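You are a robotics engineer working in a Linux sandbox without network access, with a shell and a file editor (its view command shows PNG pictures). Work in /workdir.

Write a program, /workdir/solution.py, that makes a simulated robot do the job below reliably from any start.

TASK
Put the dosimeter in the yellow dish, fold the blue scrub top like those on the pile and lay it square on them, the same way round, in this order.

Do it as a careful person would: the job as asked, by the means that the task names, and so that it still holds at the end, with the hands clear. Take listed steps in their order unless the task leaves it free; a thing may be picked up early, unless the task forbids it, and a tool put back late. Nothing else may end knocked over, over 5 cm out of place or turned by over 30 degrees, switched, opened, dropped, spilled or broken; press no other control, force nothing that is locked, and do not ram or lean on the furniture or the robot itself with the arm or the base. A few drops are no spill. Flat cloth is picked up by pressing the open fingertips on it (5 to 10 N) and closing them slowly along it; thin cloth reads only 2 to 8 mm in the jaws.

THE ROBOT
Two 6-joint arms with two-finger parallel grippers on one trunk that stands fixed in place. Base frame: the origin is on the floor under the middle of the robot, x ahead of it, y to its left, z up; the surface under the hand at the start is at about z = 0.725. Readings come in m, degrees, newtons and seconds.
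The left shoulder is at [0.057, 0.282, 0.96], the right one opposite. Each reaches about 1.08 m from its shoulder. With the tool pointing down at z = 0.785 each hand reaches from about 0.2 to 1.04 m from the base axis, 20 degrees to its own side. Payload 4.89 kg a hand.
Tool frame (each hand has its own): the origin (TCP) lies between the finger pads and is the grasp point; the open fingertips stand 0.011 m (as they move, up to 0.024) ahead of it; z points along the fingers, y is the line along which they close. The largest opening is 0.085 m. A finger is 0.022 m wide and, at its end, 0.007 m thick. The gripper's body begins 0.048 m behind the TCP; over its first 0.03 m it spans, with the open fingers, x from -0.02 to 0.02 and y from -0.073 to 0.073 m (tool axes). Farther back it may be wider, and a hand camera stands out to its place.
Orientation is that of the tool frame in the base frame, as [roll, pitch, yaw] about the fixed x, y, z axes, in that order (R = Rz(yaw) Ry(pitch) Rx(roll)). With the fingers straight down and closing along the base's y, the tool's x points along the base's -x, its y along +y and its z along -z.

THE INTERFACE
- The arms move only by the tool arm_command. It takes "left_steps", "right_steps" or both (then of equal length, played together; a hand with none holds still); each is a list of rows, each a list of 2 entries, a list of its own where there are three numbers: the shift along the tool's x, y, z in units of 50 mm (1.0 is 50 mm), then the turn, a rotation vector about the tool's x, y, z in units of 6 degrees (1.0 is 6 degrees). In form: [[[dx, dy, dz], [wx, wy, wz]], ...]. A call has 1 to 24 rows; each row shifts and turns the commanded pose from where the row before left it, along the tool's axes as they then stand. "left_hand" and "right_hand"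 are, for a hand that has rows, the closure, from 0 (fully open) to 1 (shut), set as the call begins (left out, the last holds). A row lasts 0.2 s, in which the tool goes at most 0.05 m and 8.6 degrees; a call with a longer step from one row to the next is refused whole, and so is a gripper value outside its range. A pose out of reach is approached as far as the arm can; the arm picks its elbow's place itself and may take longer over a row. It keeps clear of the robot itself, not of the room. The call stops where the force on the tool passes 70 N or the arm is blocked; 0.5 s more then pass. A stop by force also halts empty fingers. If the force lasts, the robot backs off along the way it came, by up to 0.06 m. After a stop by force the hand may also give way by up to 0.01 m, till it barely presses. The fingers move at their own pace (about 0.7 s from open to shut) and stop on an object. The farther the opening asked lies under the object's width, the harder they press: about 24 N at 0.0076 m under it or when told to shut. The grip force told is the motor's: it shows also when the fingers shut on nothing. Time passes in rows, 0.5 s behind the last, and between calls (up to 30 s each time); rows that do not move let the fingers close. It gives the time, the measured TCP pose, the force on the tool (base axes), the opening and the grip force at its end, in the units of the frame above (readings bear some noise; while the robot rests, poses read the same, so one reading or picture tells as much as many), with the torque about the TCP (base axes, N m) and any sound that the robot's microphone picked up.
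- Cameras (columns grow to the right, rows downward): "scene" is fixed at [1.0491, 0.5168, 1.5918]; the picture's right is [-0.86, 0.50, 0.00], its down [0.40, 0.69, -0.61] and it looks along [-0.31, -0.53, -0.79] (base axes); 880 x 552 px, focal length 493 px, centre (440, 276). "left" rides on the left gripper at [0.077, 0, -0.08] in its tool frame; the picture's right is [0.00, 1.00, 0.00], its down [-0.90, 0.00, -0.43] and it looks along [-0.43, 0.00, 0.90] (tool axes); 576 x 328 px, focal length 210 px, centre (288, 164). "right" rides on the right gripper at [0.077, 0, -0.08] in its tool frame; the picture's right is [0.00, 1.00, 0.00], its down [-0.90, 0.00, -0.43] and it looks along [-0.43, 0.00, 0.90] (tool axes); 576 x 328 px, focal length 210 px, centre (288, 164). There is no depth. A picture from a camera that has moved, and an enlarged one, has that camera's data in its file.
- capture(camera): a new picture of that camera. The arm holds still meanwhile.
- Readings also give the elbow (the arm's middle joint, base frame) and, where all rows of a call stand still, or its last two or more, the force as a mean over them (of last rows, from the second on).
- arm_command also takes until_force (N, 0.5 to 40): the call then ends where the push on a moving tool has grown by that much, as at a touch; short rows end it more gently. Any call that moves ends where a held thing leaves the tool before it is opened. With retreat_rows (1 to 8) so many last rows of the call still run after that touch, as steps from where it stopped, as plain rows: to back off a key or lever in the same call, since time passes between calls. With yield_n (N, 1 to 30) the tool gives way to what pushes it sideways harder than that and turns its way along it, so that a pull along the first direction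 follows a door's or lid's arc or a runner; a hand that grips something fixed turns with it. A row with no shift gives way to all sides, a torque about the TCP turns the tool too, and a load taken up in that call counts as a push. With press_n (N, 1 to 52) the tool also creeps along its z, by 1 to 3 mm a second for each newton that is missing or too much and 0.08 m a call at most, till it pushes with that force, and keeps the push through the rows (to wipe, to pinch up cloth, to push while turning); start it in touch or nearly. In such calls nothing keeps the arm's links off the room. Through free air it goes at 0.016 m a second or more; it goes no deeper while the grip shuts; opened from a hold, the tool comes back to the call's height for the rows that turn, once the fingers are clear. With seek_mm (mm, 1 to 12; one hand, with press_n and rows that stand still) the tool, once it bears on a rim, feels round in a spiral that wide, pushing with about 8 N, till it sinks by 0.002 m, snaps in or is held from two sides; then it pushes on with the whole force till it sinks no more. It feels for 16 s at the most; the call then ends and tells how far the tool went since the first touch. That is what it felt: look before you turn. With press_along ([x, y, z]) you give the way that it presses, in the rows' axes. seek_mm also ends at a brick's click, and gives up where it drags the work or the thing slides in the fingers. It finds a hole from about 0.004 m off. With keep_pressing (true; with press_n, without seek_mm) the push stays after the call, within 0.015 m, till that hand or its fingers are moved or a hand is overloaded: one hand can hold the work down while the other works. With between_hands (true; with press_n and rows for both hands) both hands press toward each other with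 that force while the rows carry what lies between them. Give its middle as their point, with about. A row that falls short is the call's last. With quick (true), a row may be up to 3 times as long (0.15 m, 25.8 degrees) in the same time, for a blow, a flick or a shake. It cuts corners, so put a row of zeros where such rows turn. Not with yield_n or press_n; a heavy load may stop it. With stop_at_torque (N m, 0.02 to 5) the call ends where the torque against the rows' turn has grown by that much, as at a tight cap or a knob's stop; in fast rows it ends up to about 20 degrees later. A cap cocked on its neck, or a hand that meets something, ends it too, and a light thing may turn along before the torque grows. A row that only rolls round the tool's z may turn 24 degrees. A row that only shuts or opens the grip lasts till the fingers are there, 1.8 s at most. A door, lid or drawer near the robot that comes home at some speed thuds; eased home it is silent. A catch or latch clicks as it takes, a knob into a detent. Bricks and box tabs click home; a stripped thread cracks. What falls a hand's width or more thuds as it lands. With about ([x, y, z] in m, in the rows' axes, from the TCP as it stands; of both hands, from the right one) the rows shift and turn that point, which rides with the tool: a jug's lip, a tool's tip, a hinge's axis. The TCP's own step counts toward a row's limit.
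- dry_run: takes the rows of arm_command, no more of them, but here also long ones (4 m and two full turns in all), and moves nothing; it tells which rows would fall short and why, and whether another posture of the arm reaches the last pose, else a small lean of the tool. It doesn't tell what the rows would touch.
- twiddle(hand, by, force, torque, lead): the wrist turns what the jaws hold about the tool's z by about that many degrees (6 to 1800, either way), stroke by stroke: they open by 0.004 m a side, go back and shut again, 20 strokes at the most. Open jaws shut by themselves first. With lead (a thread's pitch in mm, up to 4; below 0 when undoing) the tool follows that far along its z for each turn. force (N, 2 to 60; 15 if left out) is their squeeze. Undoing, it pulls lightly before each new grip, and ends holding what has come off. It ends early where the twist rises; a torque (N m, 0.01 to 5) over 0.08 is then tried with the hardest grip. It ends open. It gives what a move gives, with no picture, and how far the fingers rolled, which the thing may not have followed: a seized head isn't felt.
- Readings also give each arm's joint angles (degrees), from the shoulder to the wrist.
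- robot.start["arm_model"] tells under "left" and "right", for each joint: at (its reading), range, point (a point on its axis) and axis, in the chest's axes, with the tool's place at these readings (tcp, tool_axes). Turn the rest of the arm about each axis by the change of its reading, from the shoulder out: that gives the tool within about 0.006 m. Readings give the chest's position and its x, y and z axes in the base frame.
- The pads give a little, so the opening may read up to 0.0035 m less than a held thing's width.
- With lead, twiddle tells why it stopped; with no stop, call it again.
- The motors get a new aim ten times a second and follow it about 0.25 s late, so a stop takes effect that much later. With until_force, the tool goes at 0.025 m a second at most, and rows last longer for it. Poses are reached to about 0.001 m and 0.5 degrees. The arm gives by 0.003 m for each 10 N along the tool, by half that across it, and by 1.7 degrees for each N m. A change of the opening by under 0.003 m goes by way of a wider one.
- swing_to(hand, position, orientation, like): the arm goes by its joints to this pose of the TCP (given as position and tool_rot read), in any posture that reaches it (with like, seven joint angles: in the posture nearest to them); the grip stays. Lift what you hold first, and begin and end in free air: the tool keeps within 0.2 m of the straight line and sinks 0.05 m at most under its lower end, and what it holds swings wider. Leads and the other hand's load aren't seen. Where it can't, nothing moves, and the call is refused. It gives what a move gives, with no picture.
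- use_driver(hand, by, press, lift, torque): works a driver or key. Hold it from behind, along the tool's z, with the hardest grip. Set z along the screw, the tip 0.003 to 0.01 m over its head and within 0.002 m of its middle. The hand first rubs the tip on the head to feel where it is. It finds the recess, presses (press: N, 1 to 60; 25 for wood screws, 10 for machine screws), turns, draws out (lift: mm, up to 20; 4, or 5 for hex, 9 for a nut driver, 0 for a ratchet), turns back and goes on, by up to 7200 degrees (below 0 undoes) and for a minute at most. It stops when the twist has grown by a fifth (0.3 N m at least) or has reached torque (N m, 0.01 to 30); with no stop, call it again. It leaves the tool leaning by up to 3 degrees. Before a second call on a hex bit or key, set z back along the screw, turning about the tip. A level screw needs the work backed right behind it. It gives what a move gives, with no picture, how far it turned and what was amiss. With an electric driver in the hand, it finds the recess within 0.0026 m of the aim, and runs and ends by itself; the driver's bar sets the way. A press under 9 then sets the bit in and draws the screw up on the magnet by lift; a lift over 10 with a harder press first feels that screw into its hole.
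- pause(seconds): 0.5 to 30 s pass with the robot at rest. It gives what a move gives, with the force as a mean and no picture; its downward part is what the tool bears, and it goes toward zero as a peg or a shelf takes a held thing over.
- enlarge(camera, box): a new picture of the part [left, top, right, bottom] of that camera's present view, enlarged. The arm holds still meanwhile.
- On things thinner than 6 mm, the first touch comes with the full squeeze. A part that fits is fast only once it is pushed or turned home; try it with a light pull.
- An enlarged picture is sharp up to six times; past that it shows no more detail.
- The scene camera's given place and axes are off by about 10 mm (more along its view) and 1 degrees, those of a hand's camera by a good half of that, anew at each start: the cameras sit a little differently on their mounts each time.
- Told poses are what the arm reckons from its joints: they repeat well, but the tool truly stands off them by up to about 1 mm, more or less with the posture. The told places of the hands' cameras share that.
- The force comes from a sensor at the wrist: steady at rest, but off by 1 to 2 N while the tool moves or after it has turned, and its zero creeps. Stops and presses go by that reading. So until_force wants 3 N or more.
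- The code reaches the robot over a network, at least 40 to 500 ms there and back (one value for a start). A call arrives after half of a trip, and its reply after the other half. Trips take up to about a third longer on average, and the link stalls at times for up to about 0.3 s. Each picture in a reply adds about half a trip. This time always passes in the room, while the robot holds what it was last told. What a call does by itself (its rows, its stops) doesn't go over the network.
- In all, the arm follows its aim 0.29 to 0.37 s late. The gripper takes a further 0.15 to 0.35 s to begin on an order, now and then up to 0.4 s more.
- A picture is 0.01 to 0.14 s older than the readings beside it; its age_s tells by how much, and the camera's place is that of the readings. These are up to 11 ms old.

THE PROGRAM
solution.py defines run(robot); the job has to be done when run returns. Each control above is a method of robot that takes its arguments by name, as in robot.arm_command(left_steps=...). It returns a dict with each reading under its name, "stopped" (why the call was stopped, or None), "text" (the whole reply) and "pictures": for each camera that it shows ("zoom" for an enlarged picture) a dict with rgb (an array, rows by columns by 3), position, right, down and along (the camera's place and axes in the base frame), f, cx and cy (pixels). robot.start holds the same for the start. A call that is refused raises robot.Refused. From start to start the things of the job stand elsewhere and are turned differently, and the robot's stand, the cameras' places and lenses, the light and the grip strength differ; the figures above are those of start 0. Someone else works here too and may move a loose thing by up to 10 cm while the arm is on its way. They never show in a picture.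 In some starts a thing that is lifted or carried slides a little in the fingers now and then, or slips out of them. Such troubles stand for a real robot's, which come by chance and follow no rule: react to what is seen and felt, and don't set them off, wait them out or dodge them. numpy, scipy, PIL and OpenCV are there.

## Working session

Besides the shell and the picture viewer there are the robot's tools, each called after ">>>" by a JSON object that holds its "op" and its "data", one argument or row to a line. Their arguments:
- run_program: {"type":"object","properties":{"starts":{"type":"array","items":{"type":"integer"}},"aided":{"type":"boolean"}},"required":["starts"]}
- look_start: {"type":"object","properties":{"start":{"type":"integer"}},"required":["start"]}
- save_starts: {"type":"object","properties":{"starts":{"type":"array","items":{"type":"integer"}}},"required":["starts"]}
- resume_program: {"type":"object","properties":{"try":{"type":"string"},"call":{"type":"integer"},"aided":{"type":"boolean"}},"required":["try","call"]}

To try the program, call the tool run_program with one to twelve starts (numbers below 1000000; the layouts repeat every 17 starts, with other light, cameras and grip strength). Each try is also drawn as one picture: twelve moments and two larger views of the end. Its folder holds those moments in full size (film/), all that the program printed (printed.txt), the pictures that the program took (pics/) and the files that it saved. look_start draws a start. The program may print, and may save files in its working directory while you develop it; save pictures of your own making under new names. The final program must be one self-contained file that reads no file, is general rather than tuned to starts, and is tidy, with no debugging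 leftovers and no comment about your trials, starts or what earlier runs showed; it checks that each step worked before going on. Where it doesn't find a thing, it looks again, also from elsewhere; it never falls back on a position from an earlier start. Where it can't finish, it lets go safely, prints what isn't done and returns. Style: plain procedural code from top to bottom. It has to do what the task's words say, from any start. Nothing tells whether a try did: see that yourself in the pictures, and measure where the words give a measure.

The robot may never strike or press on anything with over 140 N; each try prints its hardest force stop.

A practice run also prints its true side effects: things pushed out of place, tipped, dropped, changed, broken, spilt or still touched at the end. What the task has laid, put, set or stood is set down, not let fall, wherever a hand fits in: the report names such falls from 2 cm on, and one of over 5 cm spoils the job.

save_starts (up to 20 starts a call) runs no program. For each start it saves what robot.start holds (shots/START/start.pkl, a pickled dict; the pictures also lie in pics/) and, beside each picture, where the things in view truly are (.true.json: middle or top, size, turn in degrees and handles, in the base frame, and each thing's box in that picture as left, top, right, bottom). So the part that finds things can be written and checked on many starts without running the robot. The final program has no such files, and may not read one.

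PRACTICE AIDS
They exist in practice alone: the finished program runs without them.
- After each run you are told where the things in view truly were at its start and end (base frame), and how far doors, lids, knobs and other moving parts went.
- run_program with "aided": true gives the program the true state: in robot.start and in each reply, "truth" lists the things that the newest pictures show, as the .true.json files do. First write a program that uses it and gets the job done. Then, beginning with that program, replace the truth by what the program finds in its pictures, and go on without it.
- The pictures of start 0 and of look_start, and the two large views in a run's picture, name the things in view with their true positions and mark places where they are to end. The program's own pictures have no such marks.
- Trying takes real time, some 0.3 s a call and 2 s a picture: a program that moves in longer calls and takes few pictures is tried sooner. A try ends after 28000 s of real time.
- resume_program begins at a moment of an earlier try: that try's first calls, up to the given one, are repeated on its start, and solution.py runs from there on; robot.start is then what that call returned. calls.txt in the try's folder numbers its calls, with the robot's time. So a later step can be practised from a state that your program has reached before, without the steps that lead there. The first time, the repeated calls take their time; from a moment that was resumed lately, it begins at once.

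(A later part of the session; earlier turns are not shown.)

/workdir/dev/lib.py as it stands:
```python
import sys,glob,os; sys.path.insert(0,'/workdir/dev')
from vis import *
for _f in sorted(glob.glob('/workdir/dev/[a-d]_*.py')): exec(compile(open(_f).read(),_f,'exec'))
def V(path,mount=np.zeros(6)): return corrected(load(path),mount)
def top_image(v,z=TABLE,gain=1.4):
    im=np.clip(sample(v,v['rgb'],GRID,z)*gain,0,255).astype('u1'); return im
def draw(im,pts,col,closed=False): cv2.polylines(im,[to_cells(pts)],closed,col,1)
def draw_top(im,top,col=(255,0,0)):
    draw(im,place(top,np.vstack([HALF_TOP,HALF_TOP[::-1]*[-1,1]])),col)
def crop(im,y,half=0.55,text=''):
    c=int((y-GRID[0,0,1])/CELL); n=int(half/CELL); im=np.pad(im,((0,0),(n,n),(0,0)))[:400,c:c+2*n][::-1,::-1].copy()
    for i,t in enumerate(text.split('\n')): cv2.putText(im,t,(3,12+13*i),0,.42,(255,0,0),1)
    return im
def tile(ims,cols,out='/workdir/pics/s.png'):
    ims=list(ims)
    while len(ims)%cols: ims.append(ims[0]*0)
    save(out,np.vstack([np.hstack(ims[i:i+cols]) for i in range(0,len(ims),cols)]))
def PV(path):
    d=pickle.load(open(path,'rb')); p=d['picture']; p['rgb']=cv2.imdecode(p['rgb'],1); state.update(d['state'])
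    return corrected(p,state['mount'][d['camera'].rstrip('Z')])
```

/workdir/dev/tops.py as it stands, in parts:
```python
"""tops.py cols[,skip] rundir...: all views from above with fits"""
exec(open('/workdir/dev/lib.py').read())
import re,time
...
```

View /workdir/pics/s.png

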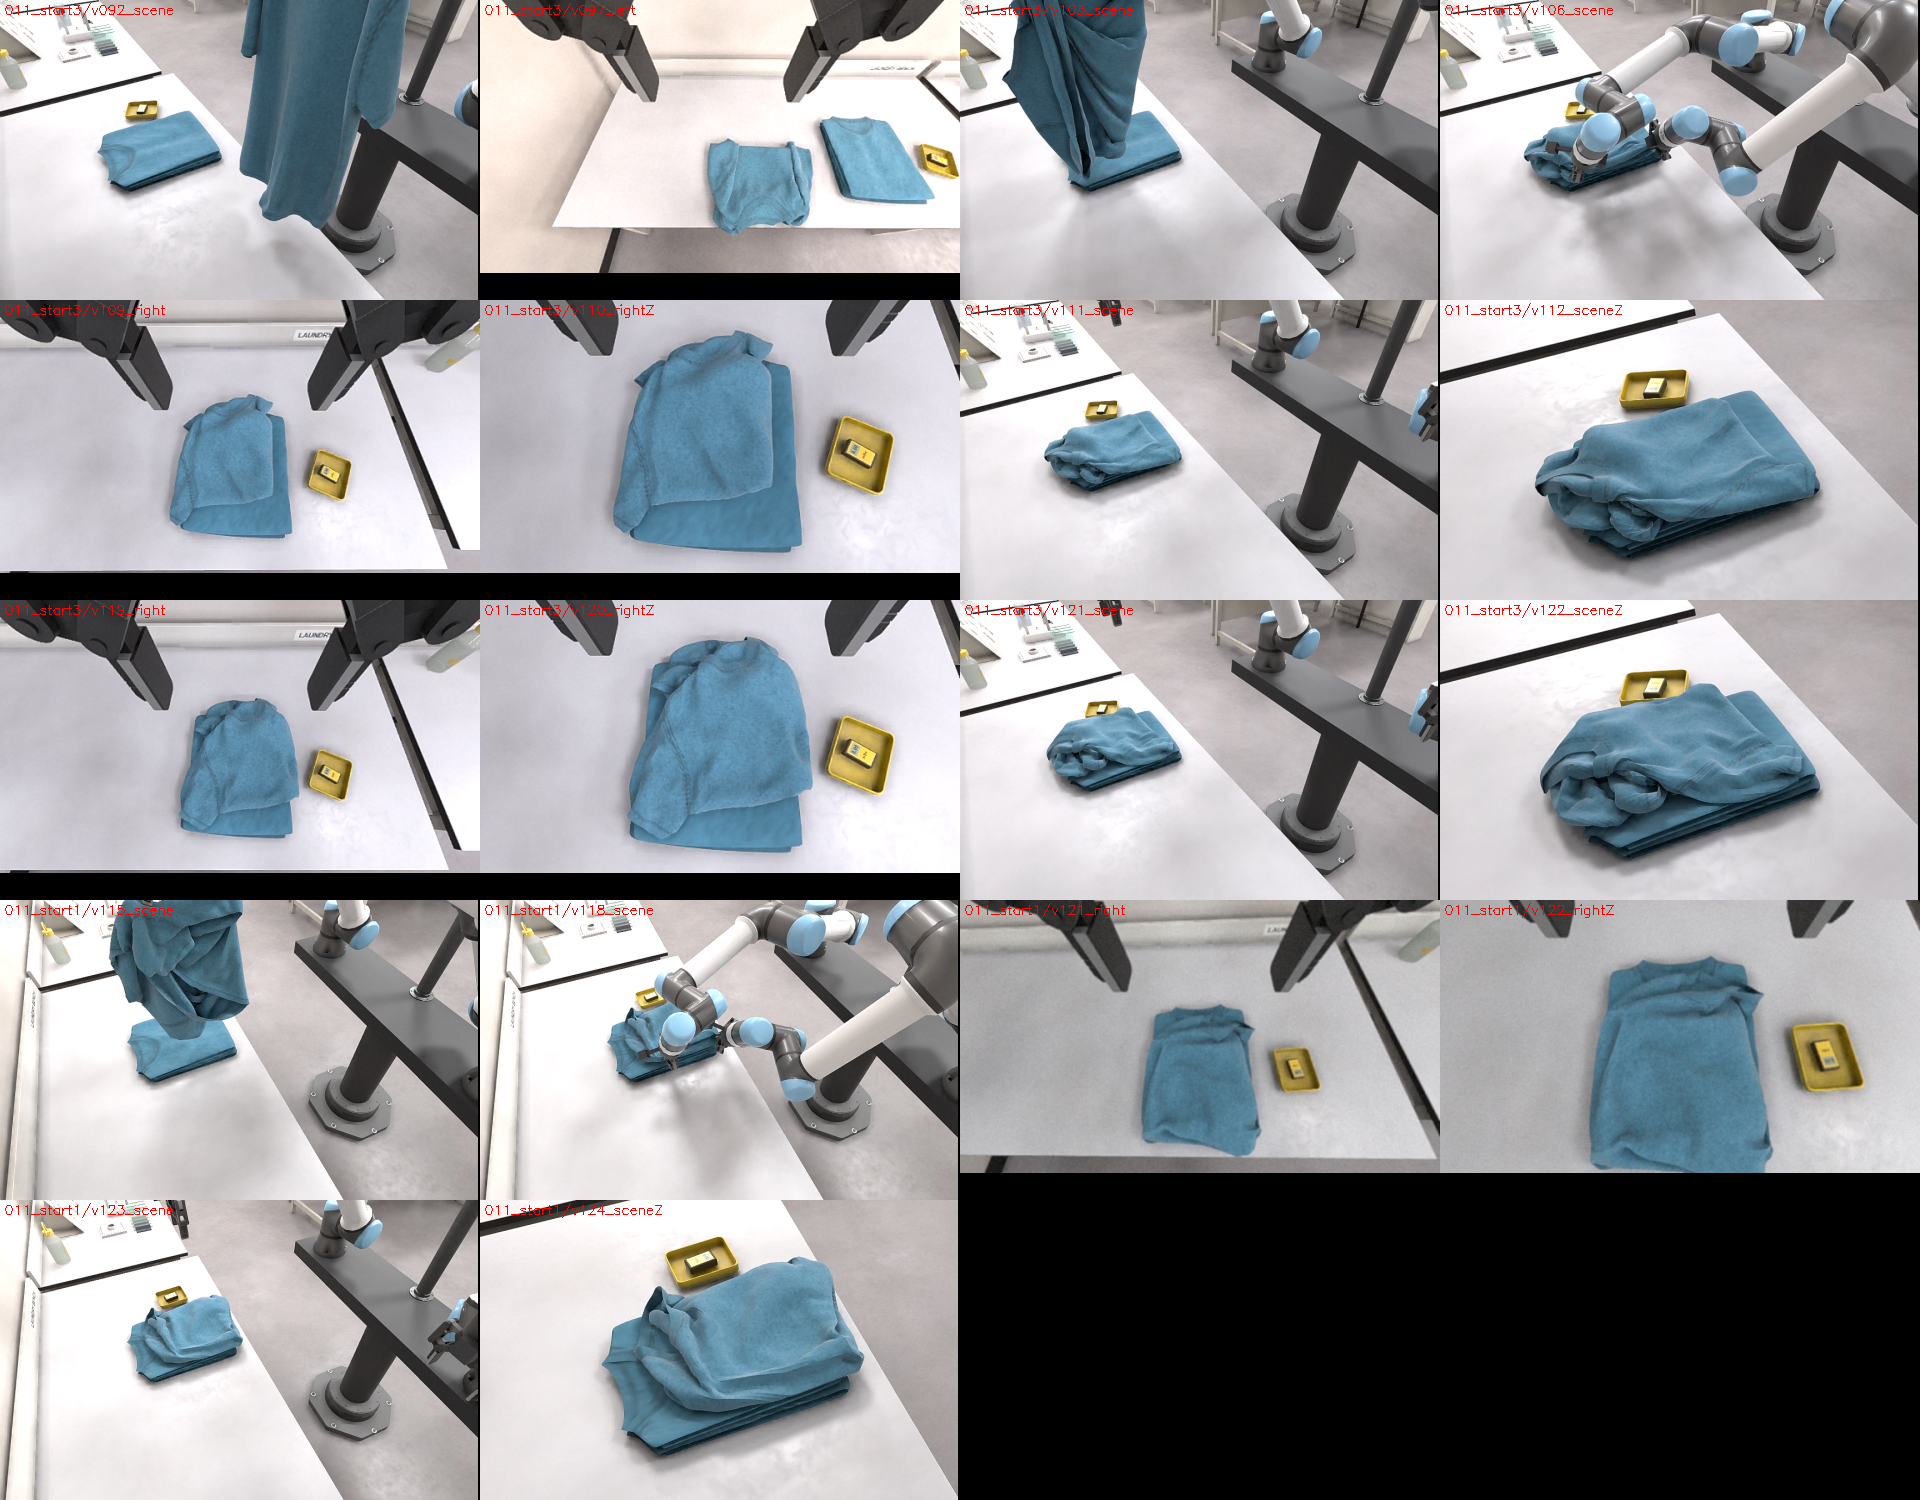

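```bash
cd /workdir && cat > /tmp/a.py <<'EOF'
exec(open('/workdir/dev/lib.py').read())
ims=[]
def cut(f,box,flip=True):
    v=PV('/workdir/runs/'+f+'.pkl'); im=v['rgb'].astype(float)
    if flip: im=im[::-1,::-1]
    im=np.clip((im/255)**0.8*1.6*255,0,255).astype('u1')[box[1]:box[3],box[0]:box[2]]
    ims.append(cv2.resize(im,(640,560),interpolation=cv2.INTER_CUBIC))
cut('011_start1/v108_left',(250,150,420,300))
cut('011_start18/v109_left',(250,150,420,300))
cut('011_start3/v097_left',(250,150,420,300))
cut('011_start3/v092_scene',(400,150,760,465),False)
cut('011_start3/v103_scene',(50,0,450,350),False)
cut('011_start1/v115_scene',(160,0,500,300),False)
tile(ims,3)
EOF
python3 /tmp/a.py; ls runs/011_start8/film runs/011_start8
```

```text
runs/011_start8:
calls.txt
film
film.png
log.txt
pics
printed.txt
solution.py
v002_right.pkl
v004_right.pkl
v006_left.pkl
v008_left.pkl
v009_leftZ.pkl
v011_left.pkl
v012_leftZ.pkl
v014_left.pkl
v015_leftZ.pkl
v017_left.pkl
v018_leftZ.pkl
v020_left.pkl
v021_leftZ.pkl
v023_left.pkl
v024_leftZ.pkl
v026_right.pkl
v028_right.pkl
v029_rightZ.pkl
v031_right.pkl
v032_rightZ.pkl
v034_right.pkl
v035_rightZ.pkl
v037_right.pkl
v038_rightZ.pkl
v040_right.pkl
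v041_rightZ.pkl
v043_right.pkl
v044_rightZ.pkl
v046_right.pkl
v048_right.pkl
v049_right.pkl
v051_right.pkl
v060_right.pkl
v061_right.pkl
v063_right.pkl
v065_left.pkl
v067_left.pkl
v072_scene.pkl
v076_right.pkl
v085_left.pkl
v086_leftZ.pkl

runs/011_start8/film:
00_0s.png
01_11s.png
02_23s.png
03_40s.png
04_55s.png
05_68s.png
06_80s.png
07_86s.png
08_98s.png
09_123s.png
10_138s.png
11_148s.png
```

View /workdir/pics/s.png

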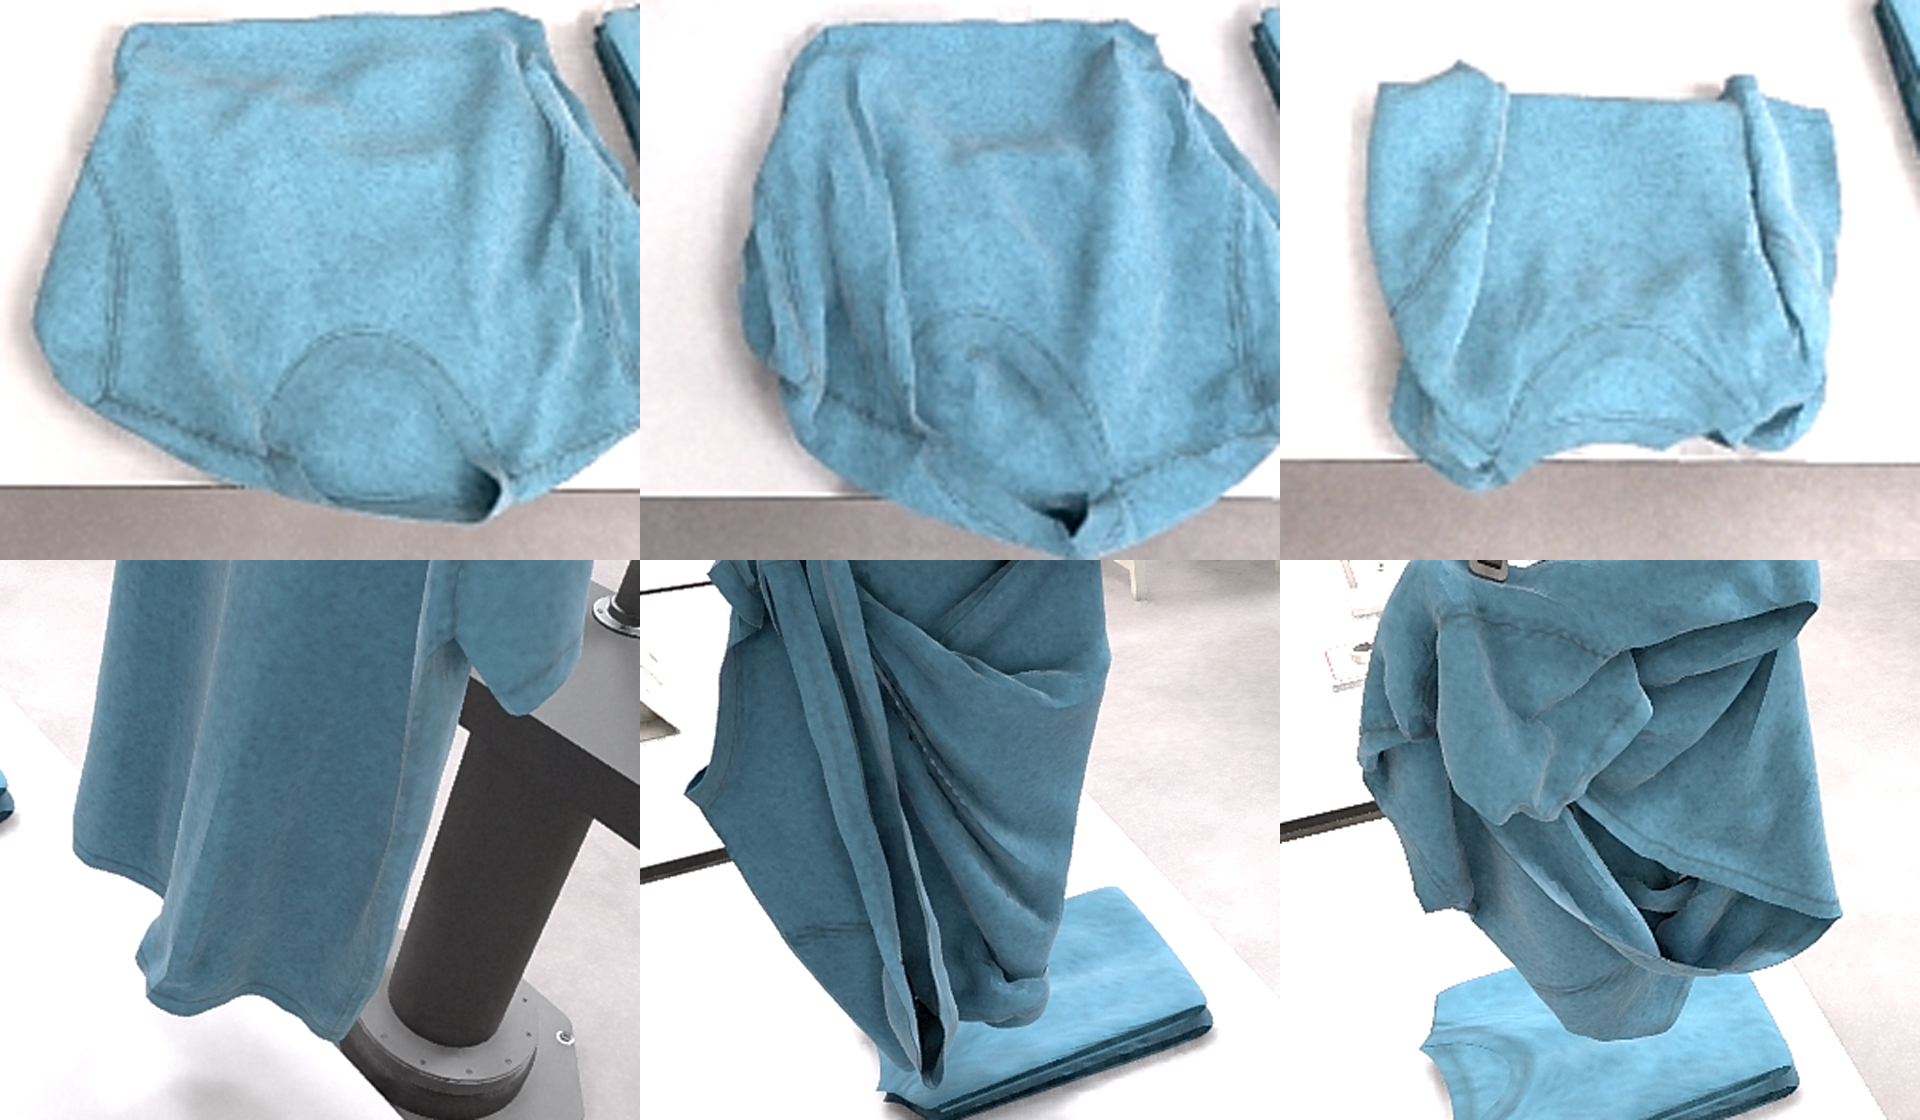

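```bash
cd /workdir; ls; ls dev; wc -l dev/*.py; cat dev/build.sh; cat dev/a_base.py
```

```text
__pycache__
dev
pics
runs
shots
solution.py
start0
a_base.py
b_see.py
build.sh
c_dosimeter.py
d_cloth.py
dbg.py
e1.py
e2.py
e3.py
e5.py
e6.py
e7.py
e8.py
layouts.json
lib.py
lib0.py
mkstate.py
mock.py
mock2.py
mock3.py
old2_d_cloth.txt
old_d_cloth.txt
pk.py
sheet.py
st.py
tops.py
vis.py
  333 dev/a_base.py
  200 dev/b_see.py
  118 dev/c_dosimeter.py
  282 dev/d_cloth.py
   53 dev/dbg.py
   17 dev/e1.py
   15 dev/e2.py
   68 dev/e3.py
   54 dev/e5.py
   27 dev/e6.py
   85 dev/e7.py
   80 dev/e8.py
   20 dev/lib.py
   71 dev/lib0.py
    5 dev/mkstate.py
   38 dev/mock.py
   33 dev/mock2.py
   31 dev/mock3.py
   12 dev/pk.py
   14 dev/sheet.py
    2 dev/st.py
   24 dev/tops.py
   27 dev/vis.py
 1609 total
#!/bin/sh
cd /workdir/dev; cat a_base.py b_see.py c_dosimeter.py d_cloth.py dbg.py "$@" > ../solution.py; python3 -m pyflakes ../solution.py 2>/dev/null; python3 -m py_compile ../solution.py
"""Put the dosimeter in the dish, then spread, fold and pile the scrub top.

A hand's pose is six numbers: the TCP's x, y, z, the lean of the fingers away from straight
down (degrees toward +x and toward +y) and the yaw (degrees; 0 closes along y, camera behind).
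"""
import itertools

import cv2
import numpy as np
from scipy import ndimage
from scipy.optimize import least_squares
from scipy.spatial import cKDTree
from scipy.spatial.transform import Rotation

TABLE = 0.725
HANDS = ("left", "right")
SIDE = {"left": 1, "right": -1}
OTHER = {"left": "right", "right": "left"}
FOOT = {"left": np.array([0.06, 0.42]), "right": np.array([0.06, -0.42])}
SHOULDER_Z, UPPER_ARM, FOREARM, WRIST_OFFSET, WRIST_LINK, TOOL_LENGTH = 0.96, 0.425, 0.392, 0.134, 0.1, 0.242
FULL_OPENING, FINGERTIP, FINGER_WIDTH = 0.085, 0.022, 0.022
CAMERA = np.array([0.077, 0, -0.08])
BRISK = 0.42
DOSIMETER_SIZE, DOSIMETER_HEIGHT, DISH_HEIGHT, DISH_FLOOR = (0.032, 0.056), 0.017, 0.022, 0.004

state = {}


class Trouble(Exception):
    """A step has not worked."""


class OutOfReach(Trouble):
    """The arms cannot take up the poses that a step needs."""


# ---------------------------------------------------------------- geometry

def unit(degrees):
    return np.array([np.cos(np.radians(degrees)), np.sin(np.radians(degrees))])


def heading(vector):
    return float(np.degrees(np.arctan2(vector[1], vector[0])))


def wrap(degrees, period=360.0):
    return (degrees + period / 2) % period - period / 2


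def length(vector):
    return float(np.linalg.norm(vector))


def make_pose(xy, z, yaw=0.0, lean=(0.0, 0.0)):
    return np.array([xy[0], xy[1], z, lean[0], lean[1], yaw], float)


def tool_axes(pose):
    lean, yaw = (cv2.Rodrigues(np.radians(turn))[0] for turn in ([pose[4], -pose[3], 0.0], [0.0, 0.0, pose[5]]))
    return lean @ yaw * [-1, 1, -1]


def tip_pose(point, yaw, lean):
    """The pose that has the fingertips at this point, with their lowest corner at its height."""
    pose = make_pose(point, point[2], yaw, lean)
    axes = tool_axes(pose)
    pose[:3] += [0, 0, FINGER_WIDTH / 2 * abs(axes[2, 0])] - FINGERTIP * axes[:, 2]
    return pose


def tip_of(pose):
    return pose[:3] + FINGERTIP * tool_axes(pose)[:, 2]


def bearing(hand, xy):
    return heading(np.asarray(xy[:2]) - FOOT[hand])


def arm_posture(hand, pose):
    """Spare reach, wrist bend and roll at this pose, and the places of the arm's joints from the TCP back."""
    mirror = np.array([1, SIDE[hand], 1])
    axes = tool_axes(pose)
    x, z = axes[:, 0] * mirror, axes[:, 2] * mirror
    shoulder = np.append(FOOT["left"], SHOULDER_Z)
    wrist = pose[:3] * mirror - TOOL_LENGTH * z - shoulder
    pan = np.arctan2(wrist[1], wrist[0]) + np.arcsin(WRIST_OFFSET / max(length(wrist[:2]), WRIST_OFFSET))
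    out, across = np.array([np.cos(pan), np.sin(pan), 0]), np.array([-np.sin(pan), np.cos(pan), 0])
    pitch = np.arctan2(z @ out, -z[2])
    link = out * np.cos(pitch) + [0, 0, np.sin(pitch)]
    forearm_end = wrist - WRIST_LINK * link + WRIST_OFFSET * across
    stretch = length(forearm_end)
    rise = np.arctan2(forearm_end[2], forearm_end @ out) + np.arccos(
        np.clip((UPPER_ARM ** 2 + stretch ** 2 - FOREARM ** 2) / (2 * UPPER_ARM * stretch), -1, 1))
    elbow = UPPER_ARM * (out * np.cos(rise) + [0, 0, np.sin(rise)])
    roll = np.degrees(np.arctan2(x @ np.cross(z, link), -x @ link))
    expected = SIDE[hand] * pose[5] - np.degrees(pan)
    joints = np.array([wrist + TOOL_LENGTH * z, wrist, wrist - WRIST_LINK * link, forearm_end, elbow])
    return {"spare": UPPER_ARM + FOREARM - stretch, "bend": np.degrees(np.arcsin(z @ across)),
            "roll": expected + wrap(roll - expected), "joints": (joints + shoulder) * mirror,
            "camera": pose[:3] + axes @ CAMERA}


def over_pile(point, margin):
    return "pile" in state and cv2.pointPolygonTest(corners(state["pile"], margin).astype(np.float32), point[:2], False) > 0


def reachable(hand, pose, spare=0.012):
    posture = arm_posture(hand, pose)
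    return (spare < posture["spare"] < 0.6 and abs(posture["bend"]) < 66 and abs(posture["roll"]) < 168
            and posture["joints"][3, 2] > TABLE + 0.125
            and posture["camera"][2] > TABLE + 0.045 + 0.025 * over_pile(posture["camera"], 0.025))


def clearance(postures):
    """How far the two arms stay from each other, each taken as a chain of balls."""
    balls = [np.vstack([posture["camera"], resampled(posture["joints"], 0.04)[2:]]) for posture in postures]
    radii = [np.append(0.03, np.full(len(chain) - 1, 0.055)) for chain in balls]
    return (np.linalg.norm(balls[0][:, None] - balls[1], axis=2) - radii[0][:, None] - radii[1]).min()


def best_poses(choices):
    """For each hand one of its (cost, place, yaw, lean) choices: the cheapest in reach that keep the arms apart."""
    within = {hand: [] for hand in choices}
    for hand, found in within.items():
        for cost, point, yaw, lean in sorted(choices[hand], key=lambda choice: choice[0]):
            pose = tip_pose(point, yaw, lean)
            if reachable(hand, pose):
                found.append((cost, pose, arm_posture(hand, pose)))
            if len(found) == 30:
                break
        if not found:
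            raise OutOfReach(f"the {hand} hand cannot reach {np.round(point, 2)}")
    for picks in sorted(itertools.product(*within.values()), key=lambda picks: sum(pick[0] for pick in picks)):
        if len(picks) == 1 or clearance([pick[2] for pick in picks]) > 0.025:
            return {hand: pick[1] for hand, pick in zip(within, picks)}
    raise OutOfReach("the arms would be in each other's way")


def grip_choices(hand, xy, z, closing, turns=(0,), roll_to_come=0.0):
    """Ways to set both fingertips down at a place, closing along this direction or one turned from it."""
    choices = []
    for yaw, turn, lean in itertools.product(wrap(closing - 90, 180) + np.array([-180, 0, 180]), turns, range(-36, 37, 6)):
        rolls = np.abs(yaw + turn - bearing(hand, xy) + np.array([0, roll_to_come]))
        cost = abs(lean) + abs(turn) + rolls.sum() / 12 + 2 * max(rolls.max() - 150, 0)
        choices.append((cost, np.append(xy, z), yaw + turn, lean * unit(yaw + turn)))
    return choices


def carry_choices(hand, point, yaw, lean):
    """Ways to have the fingertips at a point in the air with about this yaw and lean."""
    outward = bearing(hand, point)
    return [(more + abs(aside) / 4 + abs(turn), point, yaw + turn, lean + more * unit(outward + aside))
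            for more in range(0, 121, 6) for aside in (0, -40, 40) for turn in (0, -30, 30, -60, 60)
            if more or not aside]


# ---------------------------------------------------------------- motion

def reading(hand, name):
    return state["reply"][f"{hand}_{name}"]


def pose_of(hand):
    axes = Rotation.from_euler("xyz", reading(hand, "tool_rot"), degrees=True).as_matrix()
    lean = np.degrees(np.arccos(np.clip(-axes[2, 2], -1, 1))) * unit(heading(axes[:, 2]))
    pose = np.concatenate([reading(hand, "position"), lean, [0.0]])
    twist = tool_axes(pose).T @ axes
    joints = reading(hand, "joint angles")
    expected = SIDE[hand] * (joints[-1] - joints[0])
    pose[5] = expected + wrap(-heading(twist[:, 0]) - expected)
    return pose


def shifted(pose, dx=0.0, dy=0.0, dz=0.0):
    return pose + [dx, dy, dz, 0, 0, 0]


def above(hand, pose, height):
    """A pose over this one, and a little nearer to the arm so that it is in reach as well."""
    return shifted(pose, *(-1.8 * height ** 2 * unit(bearing(hand, pose))), height)


def command(rows, opening=None, **options):
    arguments = {f"{hand}_steps": steps for hand, steps in rows.items()}
    for hand, width in (opening or {}).items():
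        arguments[f"{hand}_hand"] = float(np.clip(1 - width / FULL_OPENING, 0, 1))
    state["reply"] = state["robot"].arm_command(**arguments, **options)
    return state["reply"]["stopped"]


def move(ways, speed=0.24, opening=None, **options):
    """Take each named hand through its pose or list of poses; gives why it stopped short, if it did."""
    ways = {hand: np.vstack([pose_of(hand), way]) for hand, way in ways.items()}
    quick = speed > 0.245
    most_shift, most_turn = speed * 0.2, 16.0 if quick else 8.0
    samples = {hand: [way[0]] for hand, way in ways.items()}
    for leg in range(max(len(way) for way in ways.values()) - 1):
        legs = {hand: way[min(leg + 1, len(way) - 1)] - samples[hand][-1] for hand, way in ways.items()}
        count = int(np.ceil(max(max(length(d[:3]) / most_shift, (length(d[3:5]) + abs(d[5])) / most_turn, 1)
                                for d in legs.values())))
        for hand, difference in legs.items():
            begin = samples[hand][-1]
            samples[hand] += [begin + difference * (k + 1) / count for k in range(count)]
    rows = {hand: [] for hand in ways}
    for hand, poses in samples.items():
        frames = [tool_axes(pose) for pose in poses]
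        for k in range(len(poses) - 1):
            shift = frames[k].T @ (poses[k + 1][:3] - poses[k][:3])
            turn = Rotation.from_matrix(frames[k].T @ frames[k + 1]).as_rotvec(degrees=True)
            rows[hand].append([(shift / 0.05).tolist(), (turn / 6).tolist()])
    if quick:
        options["quick"] = True
    for first in range(0, max(len(steps) for steps in rows.values()), 24):
        stopped = command({hand: steps[first:first + 24] for hand, steps in rows.items()},
                          opening if first == 0 else None, **options)
        if stopped:
            return stopped
    return None


def set_fingers(opening, rows=1, **options):
    return command({hand: [[[0, 0, 0], [0, 0, 0]]] * rows for hand in opening}, opening, **options)


def rest_pose(hand):
    return make_pose([0.42, 0.42 * SIDE[hand]], TABLE + 0.36)


# ---------------------------------------------------------------- pictures

def corrected(picture, mount):
    """The picture with its camera's place and axes put right by the mount's error (m, radians)."""
    axes = np.column_stack([picture["right"], picture["down"], picture["along"]])
    return {"rgb": picture["rgb"], "f": picture["f"], "middle": np.array([picture["cx"], picture["cy"]]) - 0.5,
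            "position": picture["position"] + axes @ mount[:3],
            "axes": axes @ Rotation.from_rotvec(mount[3:]).as_matrix()}


def raw_picture(camera):
    return state["robot"].capture(camera=camera)["pictures"][camera]


def raw_close_up(camera, view, point, radius):
    """An enlarged picture of what lies within the radius round a point of the camera's present view."""
    size = np.array(view["rgb"].shape[1::-1])
    half = np.clip(view["f"] * radius / length(point - view["position"]), 28, size[1] / 2) * size / size[1]
    middle = np.clip(to_pixels(view, point), half, size - half)
    box = np.round(np.concatenate([middle - half, middle + half])).astype(int).tolist()
    return state["robot"].enlarge(camera=camera, box=box)["pictures"]["zoom"]


def look(camera):
    return corrected(raw_picture(camera), state["mount"][camera])


def look_closer(camera, view, point, radius):
    return corrected(raw_close_up(camera, view, point, radius), state["mount"][camera])


def to_pixels(view, points):
    local = (np.asarray(points) - view["position"]) @ view["axes"]
    return view["middle"] + view["f"] * local[..., :2] / np.maximum(local[..., 2:], 1e-3)


def rays(view, pixels):
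    flat = (np.asarray(pixels, float) - view["middle"]) / view["f"]
    return np.concatenate([flat, np.ones_like(flat[..., :1])], -1) @ view["axes"].T


def to_level(view, pixels, z):
    """Where the pixels' lines of sight meet the level plane at height z."""
    ray = rays(view, pixels)
    return view["position"][:2] + ray[..., :2] * (z - view["position"][2]) / np.minimum(ray[..., 2:], -1e-3)


def viewing_pose(hand, target, distance, yaw=0.0, lean=(0.0, 0.0), spot=(0.0, -0.1)):
    """A pose from which the target shows at this spot of the picture (right, down; in focal lengths)."""
    sight = np.array([-0.43, 0, 0.90]) + spot[0] * np.array([0, 1, 0]) + spot[1] * np.array([-0.90, 0, -0.43])
    offset = CAMERA + distance * sight / length(sight)
    for extra in range(0, 90, 4):
        pose = make_pose([0, 0], 0, yaw, np.asarray(lean) + extra * unit(bearing(hand, target)))
        pose[:3] = target - tool_axes(pose) @ offset
        if reachable(hand, pose, 0.015):
            return pose
    raise Trouble(f"the {hand} hand cannot look at {np.round(target, 2)}")


def yellow_mask(rgb):
    red, green, blue = cv2.GaussianBlur(rgb, (0, 0), 0.6).astype(float).transpose(2, 0, 1)
    return np.minimum(red, green) - blue > 0.3 * red + 12


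def yellow_patches(view, z):
    """The yellow patches of a picture as level rectangles at height z."""
    mask = yellow_mask(view["rgb"])
    labels, count = ndimage.label(ndimage.binary_dilation(mask, iterations=3))
    patches = []
    for label in range(1, count + 1):
        pixels = np.argwhere(mask & (labels == label))[:, ::-1]
        if len(pixels) < 25:
            continue
        centre, size, angle = cv2.minAreaRect((to_level(view, pixels, z) * 1000).astype(np.float32))
        patches.append({"centre": np.array(centre) / 1000, "size": np.sort(size) / 1000,
                        "along": angle if size[0] > size[1] else angle + 90})
    return patches


def find_yellow(view, z, size, slack):
    """The patch on the bench that is nearest to this size, or None."""
    misfit = lambda patch: np.abs(patch["size"] / size - 1).max()
    patches = [patch for patch in yellow_patches(view, z) if misfit(patch) < slack
               and 0.5 < patch["centre"][0] < 1.15 and abs(patch["centre"][1]) < 0.98]
    return min(patches, key=misfit, default=None)


def find_dosimeter(view, slack=0.25):
    return find_yellow(view, TABLE + DOSIMETER_HEIGHT, [0.028, 0.049], slack)


def find_dish(view, slack=0.15):
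    return find_yellow(view, TABLE + DISH_HEIGHT, [0.1, 0.12], slack)


def holds_dosimeter(view, dish):
    """Whether the dosimeter's case and display, which are not yellow, show in the dish and clear of its rim."""
    steps = np.linspace(-0.43, 0.43, 87)
    shares = np.stack(np.meshgrid(steps, steps), -1)
    points = place({"origin": dish["centre"], "heading": dish["along"]}, shares * dish["size"])
    red, _, blue = sample(view, view["rgb"], points, TABLE + DISH_HEIGHT).transpose(2, 0, 1)
    yellowness = (red - blue) / (red + blue + 1)
    dull = (yellowness < 0.45 * np.median(yellowness)) & (red < 1.1 * np.median(red))
    return dull.mean() > 0.015 and np.abs(shares[dull].mean(0)).max() < 0.3
```

```bash
cd /workdir; cat dev/d_cloth.py
```

```text
# ---------------------------------------------------------------- holding cloth

ONE_LAYER, TWO_LAYERS = 0.032, 0.046
ANY_WAY = (0, -20, 20, -40, 40, -60, 60, 90)
REACH = np.array([(0.1, 1.025), (0.2, 1.078), (0.3, 1.088), (0.4, 1.072), (0.6, 1.02), (0.8, 0.915)])


def bench_edge(y):
    return float(state["edge"] @ [y, 1])


def pile_side():
    return corners(state["pile"])[:, 1].max()


def tips():
    return {hand: tip_of(pose_of(hand)) for hand in HANDS if hand in state["holding"]}


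def facing(points):
    """The direction ahead of the line between the left and the right hand's place."""
    return wrap(heading(points["left"] - points["right"]) - 90) if len(points) == 2 else 0.0


def span_of(points):
    return length(points["left"][:2] - points["right"][:2])


def within_reach(hand, point):
    """The point, drawn in toward the arm's foot as far as the hand's reach at that height asks."""
    out = point[:2] - FOOT[hand]
    return np.append(FOOT[hand] + out * min(np.interp(point[2] - TABLE, *REACH.T) / length(out), 1), point[2])


def stations_between(first, last):
    """Places for the fingertips on their way, in reach and no farther apart than the cloth between them allows."""
    turn = facing(last) - facing(first)
    count = int(np.ceil(max(*(length(last[hand] - first[hand]) / 0.19 for hand in last), abs(turn) / 28, 1)))
    for share in np.linspace(0, 1, count + 1)[1:]:
        points = {hand: first[hand] + share * (last[hand] - first[hand]) for hand in last}
        if len(points) == 2:
            middle, span = sum(points.values()) / 2, span_of(first) + share * (span_of(last) - span_of(first))
            for hand, point in points.items():
                point[:2] = middle[:2] + span / 2 * unit(facing(first) + share * turn + 90 * SIDE[hand])
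            for _ in range(30):
                pull = (points["left"] - points["right"]) * max(1 - span / span_of(points), 0) / 2
                points = {hand: within_reach(hand, point - SIDE[hand] * pull) for hand, point in points.items()}
        yield {hand: within_reach(hand, point) for hand, point in points.items()}


def check_hold():
    for hand in state["holding"]:
        if reading(hand, "finger_gap") < 0.0009:
            raise Trouble(f"the {hand} hand has no hold on the cloth")


def carry(stations, speed=0.24, turn=0.0, last_lean=(0.0, 0.0)):
    """Take the fingertips that hold the cloth through stations; the fingers turn with the line between the hands."""
    steps = [tips()]
    for station in stations:
        steps += stations_between(steps[-1], {hand: np.add(point, [0, 0, TABLE]) for hand, point in station.items()})
    ways = {hand: [pose_of(hand)] for hand in steps[0]}
    for number, points in enumerate(steps[1:], 1):
        turned = facing(points) - facing(steps[0]) + turn * min(2 * number / len(steps), 1)
        lean = np.multiply(last_lean, max(number + 3 - len(steps), 0) / 2)
        choices = {hand: carry_choices(hand, point, ways[hand][0][5] + turned, lean) for hand, point in points.items()}
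        for hand, pose in best_poses(choices).items():
            ways[hand].append(pose)
    stopped = move({hand: way[1:] for hand, way in ways.items()}, speed)
    check_hold()
    if stopped:
        raise Trouble(f"the cloth could not be carried: {stopped}")


def pinch(spots, opening, turns=ANY_WAY, roll_to_come=0.0, level=TABLE):
    """Press each named hand's fingertips on the cloth at its (place, closing direction) and close them."""
    grips = best_poses({hand: grip_choices(hand, point, level, closing, turns, roll_to_come)
                        for hand, (point, closing) in spots.items()})
    move({hand: above(hand, grip, 0.13) for hand, grip in grips.items()}, BRISK, {hand: opening for hand in grips})
    move({hand: [shifted(grip, dz=dz) for dz in (0.035, 0.014, 0.004, 0)] for hand, grip in grips.items()})
    set_fingers({hand: 0.0 for hand in grips}, 2, press_n=7)
    state["holding"] |= set(grips)
    check_hold()


def let_go(*hands):
    """Open these hands, draw them back along their fingers and lift them."""
    ways = {}
    for hand in hands:
        back = shifted(pose_of(hand), *(-0.04 * tool_axes(pose_of(hand))[:, 2]))
        ways[hand] = [pose_of(hand)] * 4 + [(pose_of(hand) + back) / 2, back, above(hand, back, 0.1)]
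    move(ways, opening={hand: ONE_LAYER for hand in hands})
    state["holding"] -= set(hands)


def tauten():
    """Draw the right hand away from the left one till the cloth between them pulls back."""
    away = tips()["right"] - tips()["left"]
    move({"right": shifted(pose_of("right"), *(0.11 * away / length(away)))}, 0.025, until_force=3)
    check_hold()


# ---------------------------------------------------------------- spreading and folding

FOLDED = 0.365


def look_at_cloth():
    """The loose cloth's outline and how the top would lie in it, with the view and the hand that took it."""
    hand = "right" if "left" in state["holding"] else "left"
    y = pile_side() + (0.42 if hand == "left" else 0.14)
    pose = make_pose([bench_edge(y) + 0.02, y], TABLE + 0.54, 0, (9, 0))
    while not reachable(hand, pose):
        pose[3:5] += 2 * unit(bearing(hand, pose) + 25)
    view = view_from(hand, pose)
    outline = find_loose_cloth(view)
    if outline is None:
        raise Trouble("the scrub top is nowhere to be seen")
    return dict(fit_top(outline), outline=outline, view=view, hand=hand)


def faces_up(top):
    collar = snap(top, top["outline"], 1.0 * ((OUT < 0.15) & (DOWN < 0.1)), 0.005)
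    closer = look_closer(top["hand"], top["view"], np.append(place(top, (0, 0.06)), TABLE), 0.13)
    return neckline_contrast(closer, collar, TABLE + 0.004) > 0.027


def inside_tip(outline, index, depth=0.024):
    """A place just inside the outline at a tip, and the direction in which the tip points."""
    inward = np.take(outline, [index - 20, index + 20], 0, mode="wrap").mean(0) - outline[index]
    return outline[index] + depth * inward / length(inward), heading(-inward)


def narrowest_tip(outline):
    """The place where the outline reaches out in its narrowest tongue."""
    before, after = np.roll(outline, 24, 0) - outline, np.roll(outline, -24, 0) - outline
    convex = after[:, 0] * before[:, 1] > after[:, 1] * before[:, 0]
    usable = convex & (np.linalg.norm(outline - FOOT["left"], axis=1) < 1.0)
    usable &= outline[:, 0] > bench_edge(outline[:, 1].mean())
    return inside_tip(outline, np.argmax(np.where(usable, np.linalg.norm(before + after, axis=1), 0)), 0.014)


def draw_out(pointing):
    """Lift the cloth clear with the left hand and lay it down at full length; gives the tip at its other end."""
    tail, way = np.array([bench_edge(pile_side()) + 0.11, pile_side() + 0.08]), unit(70)
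    turn = wrap(70 - pointing)
    if abs(pose_of("left")[5] + turn) > 140:
        turn -= 360 * np.sign(turn)
    carry([{"left": (*(tips()["left"][:2] + tail) / 2, 0.4)}, {"left": (*(tail - 0.08 * way), 0.8)}], 0.33,
          np.clip(turn, -140 - pose_of("left")[5], 140 - pose_of("left")[5]))
    peek("hang")
    carry([{"left": (*(tail + 0.44 * way), 0.17)}, {"left": (*(tail + 0.72 * way), 0.02)}])
    outline = look_at_cloth()["outline"]
    return inside_tip(outline, np.argmax(np.linalg.norm(outline - tips()["left"][:2], axis=1)))


def farthest(hand, y, up):
    """The greatest x that the hand's fingertips get to at this y and this height over the bench."""
    return FOOT[hand][0] + np.sqrt(np.interp(up, *REACH.T) ** 2 - (y - FOOT[hand][1]) ** 2)


def spread_by_ends(tail):
    """Take the drawn-out cloth's other end as well, hang it before the bench and draw it over the edge."""
    pinch({"right": tail}, ONE_LAYER)
    first, y = tips(), pile_side() + 0.07
    edge, depth = bench_edge(y + 0.35), 0.49
    ys = {"right": y + 0.03, "left": y + 0.03 + span_of(first)}
    carry([{hand: (*first[hand][:2], 0.2) for hand in HANDS}, {hand: (edge - 0.1, ys[hand], 0.58) for hand in HANDS}], 0.33)
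    tauten()
    ys = {"right": y, "left": y + span_of(tips()) - 0.03}
    drawn = {}
    for hand in HANDS:
        choices = [(edge + depth - 0.7 * (up - 0.03), ys[hand], up) for up in np.arange(0.05, 0.4, 0.01)]
        drawn[hand] = next(point for point in choices if point[0] < farthest(hand, *point[1:]))
    carry([{hand: (edge - 0.02, ys[hand], 0.22) for hand in HANDS}, drawn, drawn,
           {hand: (min(edge + depth, farthest(hand, ys[hand], 0)), ys[hand], 0.015) for hand in HANDS}])
    let_go(*HANDS)


def depth_inside(outline, point):
    return cv2.pointPolygonTest((outline * 1000).astype(np.float32), point * 1000, True) / 1000


def take_sides(top, line, roll_to_come=0.0):
    """Pinch the top on either side at the first place of the line that lies on cloth and in reach; gives these."""
    holds = {}
    for hand in HANDS:
        own = np.multiply(line, [SIDE[hand] if abs(top["heading"]) < 90 else -SIDE[hand], 1])
        holds[hand] = next((hold for hold, point in zip(own, place(top, own))
                            if depth_inside(top["outline"], point) > 0.016 and length(point - FOOT[hand]) < 1.02), own[-1])
    pinch({hand: (place(top, hold), top["heading"]) for hand, hold in holds.items()}, ONE_LAYER, roll_to_come=roll_to_come)
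    return holds


def folding_place(degrees, holds, down, x):
    """A place for the top beside the pile, with this much of its length down from the neck at this x."""
    y = max(pile_side() + 0.07, -0.05) + max(abs(holds["right"][0]), 0.19)
    return {"origin": np.array([x, y]) + down * unit(degrees), "heading": degrees}


def along_top(top, holds, down, up):
    """The station that has both hands over this line across the top."""
    mean = np.mean([hold[1] for hold in holds.values()])
    return {hand: (*place(top, (across, down)), up + (mean - held) * (up > 0.1)) for hand, (across, held) in holds.items()}


def fold_hem_under(top, face_up, fold, across=0.19, back=0.0):
    """Hang the top by its shoulders and lay it face up with its lower part under it; gives its new place."""
    shoulder = [(out, np.interp(out, *HALF_TOP[2:7].T) + 0.026) for out in np.arange(across, 0.07, -0.01)]
    holds = take_sides(top, shoulder, -wrap(top["heading"], 180))
    holds = {hand: hold * [1 if face_up else -1, 1] for hand, hold in holds.items()}
    held = np.mean([hold[1] for hold in holds.values()])
    edge = bench_edge(pile_side() + 0.25)
    if holds["left"][0] < 0:
        top = folding_place(180, holds, held, edge + 0.035)
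    else:
        top = folding_place(0, holds, FOLDED, edge + 0.04)
    upper, hanging = fold - held - ONE_LAYER / 2, TOP_LENGTH - held
    station = lambda down, up: along_top(top, holds, down, up)
    carry([{hand: (*tip[:2], 0.25) for hand, tip in tips().items()}, station(2 * fold - TOP_LENGTH, hanging + 0.1)], 0.33)
    peek("hang")
    carry([station(2 * fold - TOP_LENGTH, hanging), station(fold + 0.03, upper - 0.01), station(fold + 0.03, upper - 0.01),
           station(held + upper / 2, 0.62 * upper), station(held, 0.05 + back / 2), station(held + back, 0.015)])
    let_go(*HANDS)
    return top


def refit(top, weight):
    """The top where it truly lies, near this place."""
    seen = look_at_cloth()
    return snap(dict(seen, origin=top["origin"], heading=top["heading"]), seen["outline"], weight, 0.014)


def folded_length(top, across):
    """How far down from the neck the cloth reaches between these two places across the top."""
    points = local(top, top["outline"])
    points = points[(points[:, 0] > min(across)) & (points[:, 0] < max(across)) & (points[:, 1] > 0.29)]
    return float(np.median(points[:, 1])) if len(points) else 0.0


def hang_from_fold(top, down):
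    """Lift the top by the line where its fold belongs, so that both halves hang out smooth, and lay it back."""
    holds = take_sides(top, [(out, down) for out in np.arange(0.2, 0.1, -0.005)])
    y = pile_side() + 0.07
    if abs(top["heading"]) > 90:
        top, run_up = folding_place(180, holds, down, min(bench_edge(y) + 0.4, farthest("right", max(y, -0.05), 0))), 0.08
    else:
        top = folding_place(0, holds, down, bench_edge(y) + 0.015)
        run_up = min(farthest("right", max(y, -0.05), 0.37) - top["origin"][0], 0.08)
    station = lambda down, up: along_top(top, holds, down, up)
    carry([{hand: (*tip[:2], 0.1) for hand, tip in tips().items()}, station(0.1, 0.4), station(-run_up, 0.43)])
    peek("hang")
    carry([station(-run_up, 0.37), station(down - 0.12, 0.15), station(down - 0.02, 0.04), station(down - 0.005, 0.015)])
    let_go(*HANDS)
    return top


def lay_on_pile(top, folded):
    """Take the top along one of its fold lines, and lay it on the pile with both sides folded under."""
    pile = state["pile"]
    side = 1 if abs(top["heading"]) > 90 else -1
    half, flap = pile["width"] / 2, HALF_SPAN - pile["width"] / 2
    downs = {"left": folded - 0.024, "right": max(2 * folded - TOP_LENGTH, 0.04) + 0.03}
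    pinch({hand: (place(top, (side * half, down)), top["heading"] + 90) for hand, down in downs.items()}, TWO_LAYERS,
          (0, -15, 15, -30, 30, -45, 45), 190 * (side > 0))

    def station(along, up):
        return {hand: (*place(pile, (side * (along - half), down + (pile["length"] - folded) / 2)), PILE_HEIGHT + up)
                for hand, down in downs.items()}

    upper = 2 * half - TWO_LAYERS / 2
    carry([{hand: (x, y + 0.1, 0.3) for hand, (x, y, _) in tips().items()},
           {hand: (x, y + 0.1, upper + flap + 0.05) for hand, (x, y, _) in tips().items()},
           station(flap + 0.02, upper + flap + 0.04)])
    peek("hang")
    carry([station(flap + 0.01, upper + flap)] + [station(-0.06, upper - 0.02)] * 2 + [station(-0.01, upper - 0.025),
          station(upper / 2, 0.66 * upper), station(upper - 0.01, 0.05), station(upper + 0.005, 0.022)], 0.2,
          last_lean=40 * unit(pile["heading"] - 90 * side))
    peek("laid")
    let_go(*HANDS)
```

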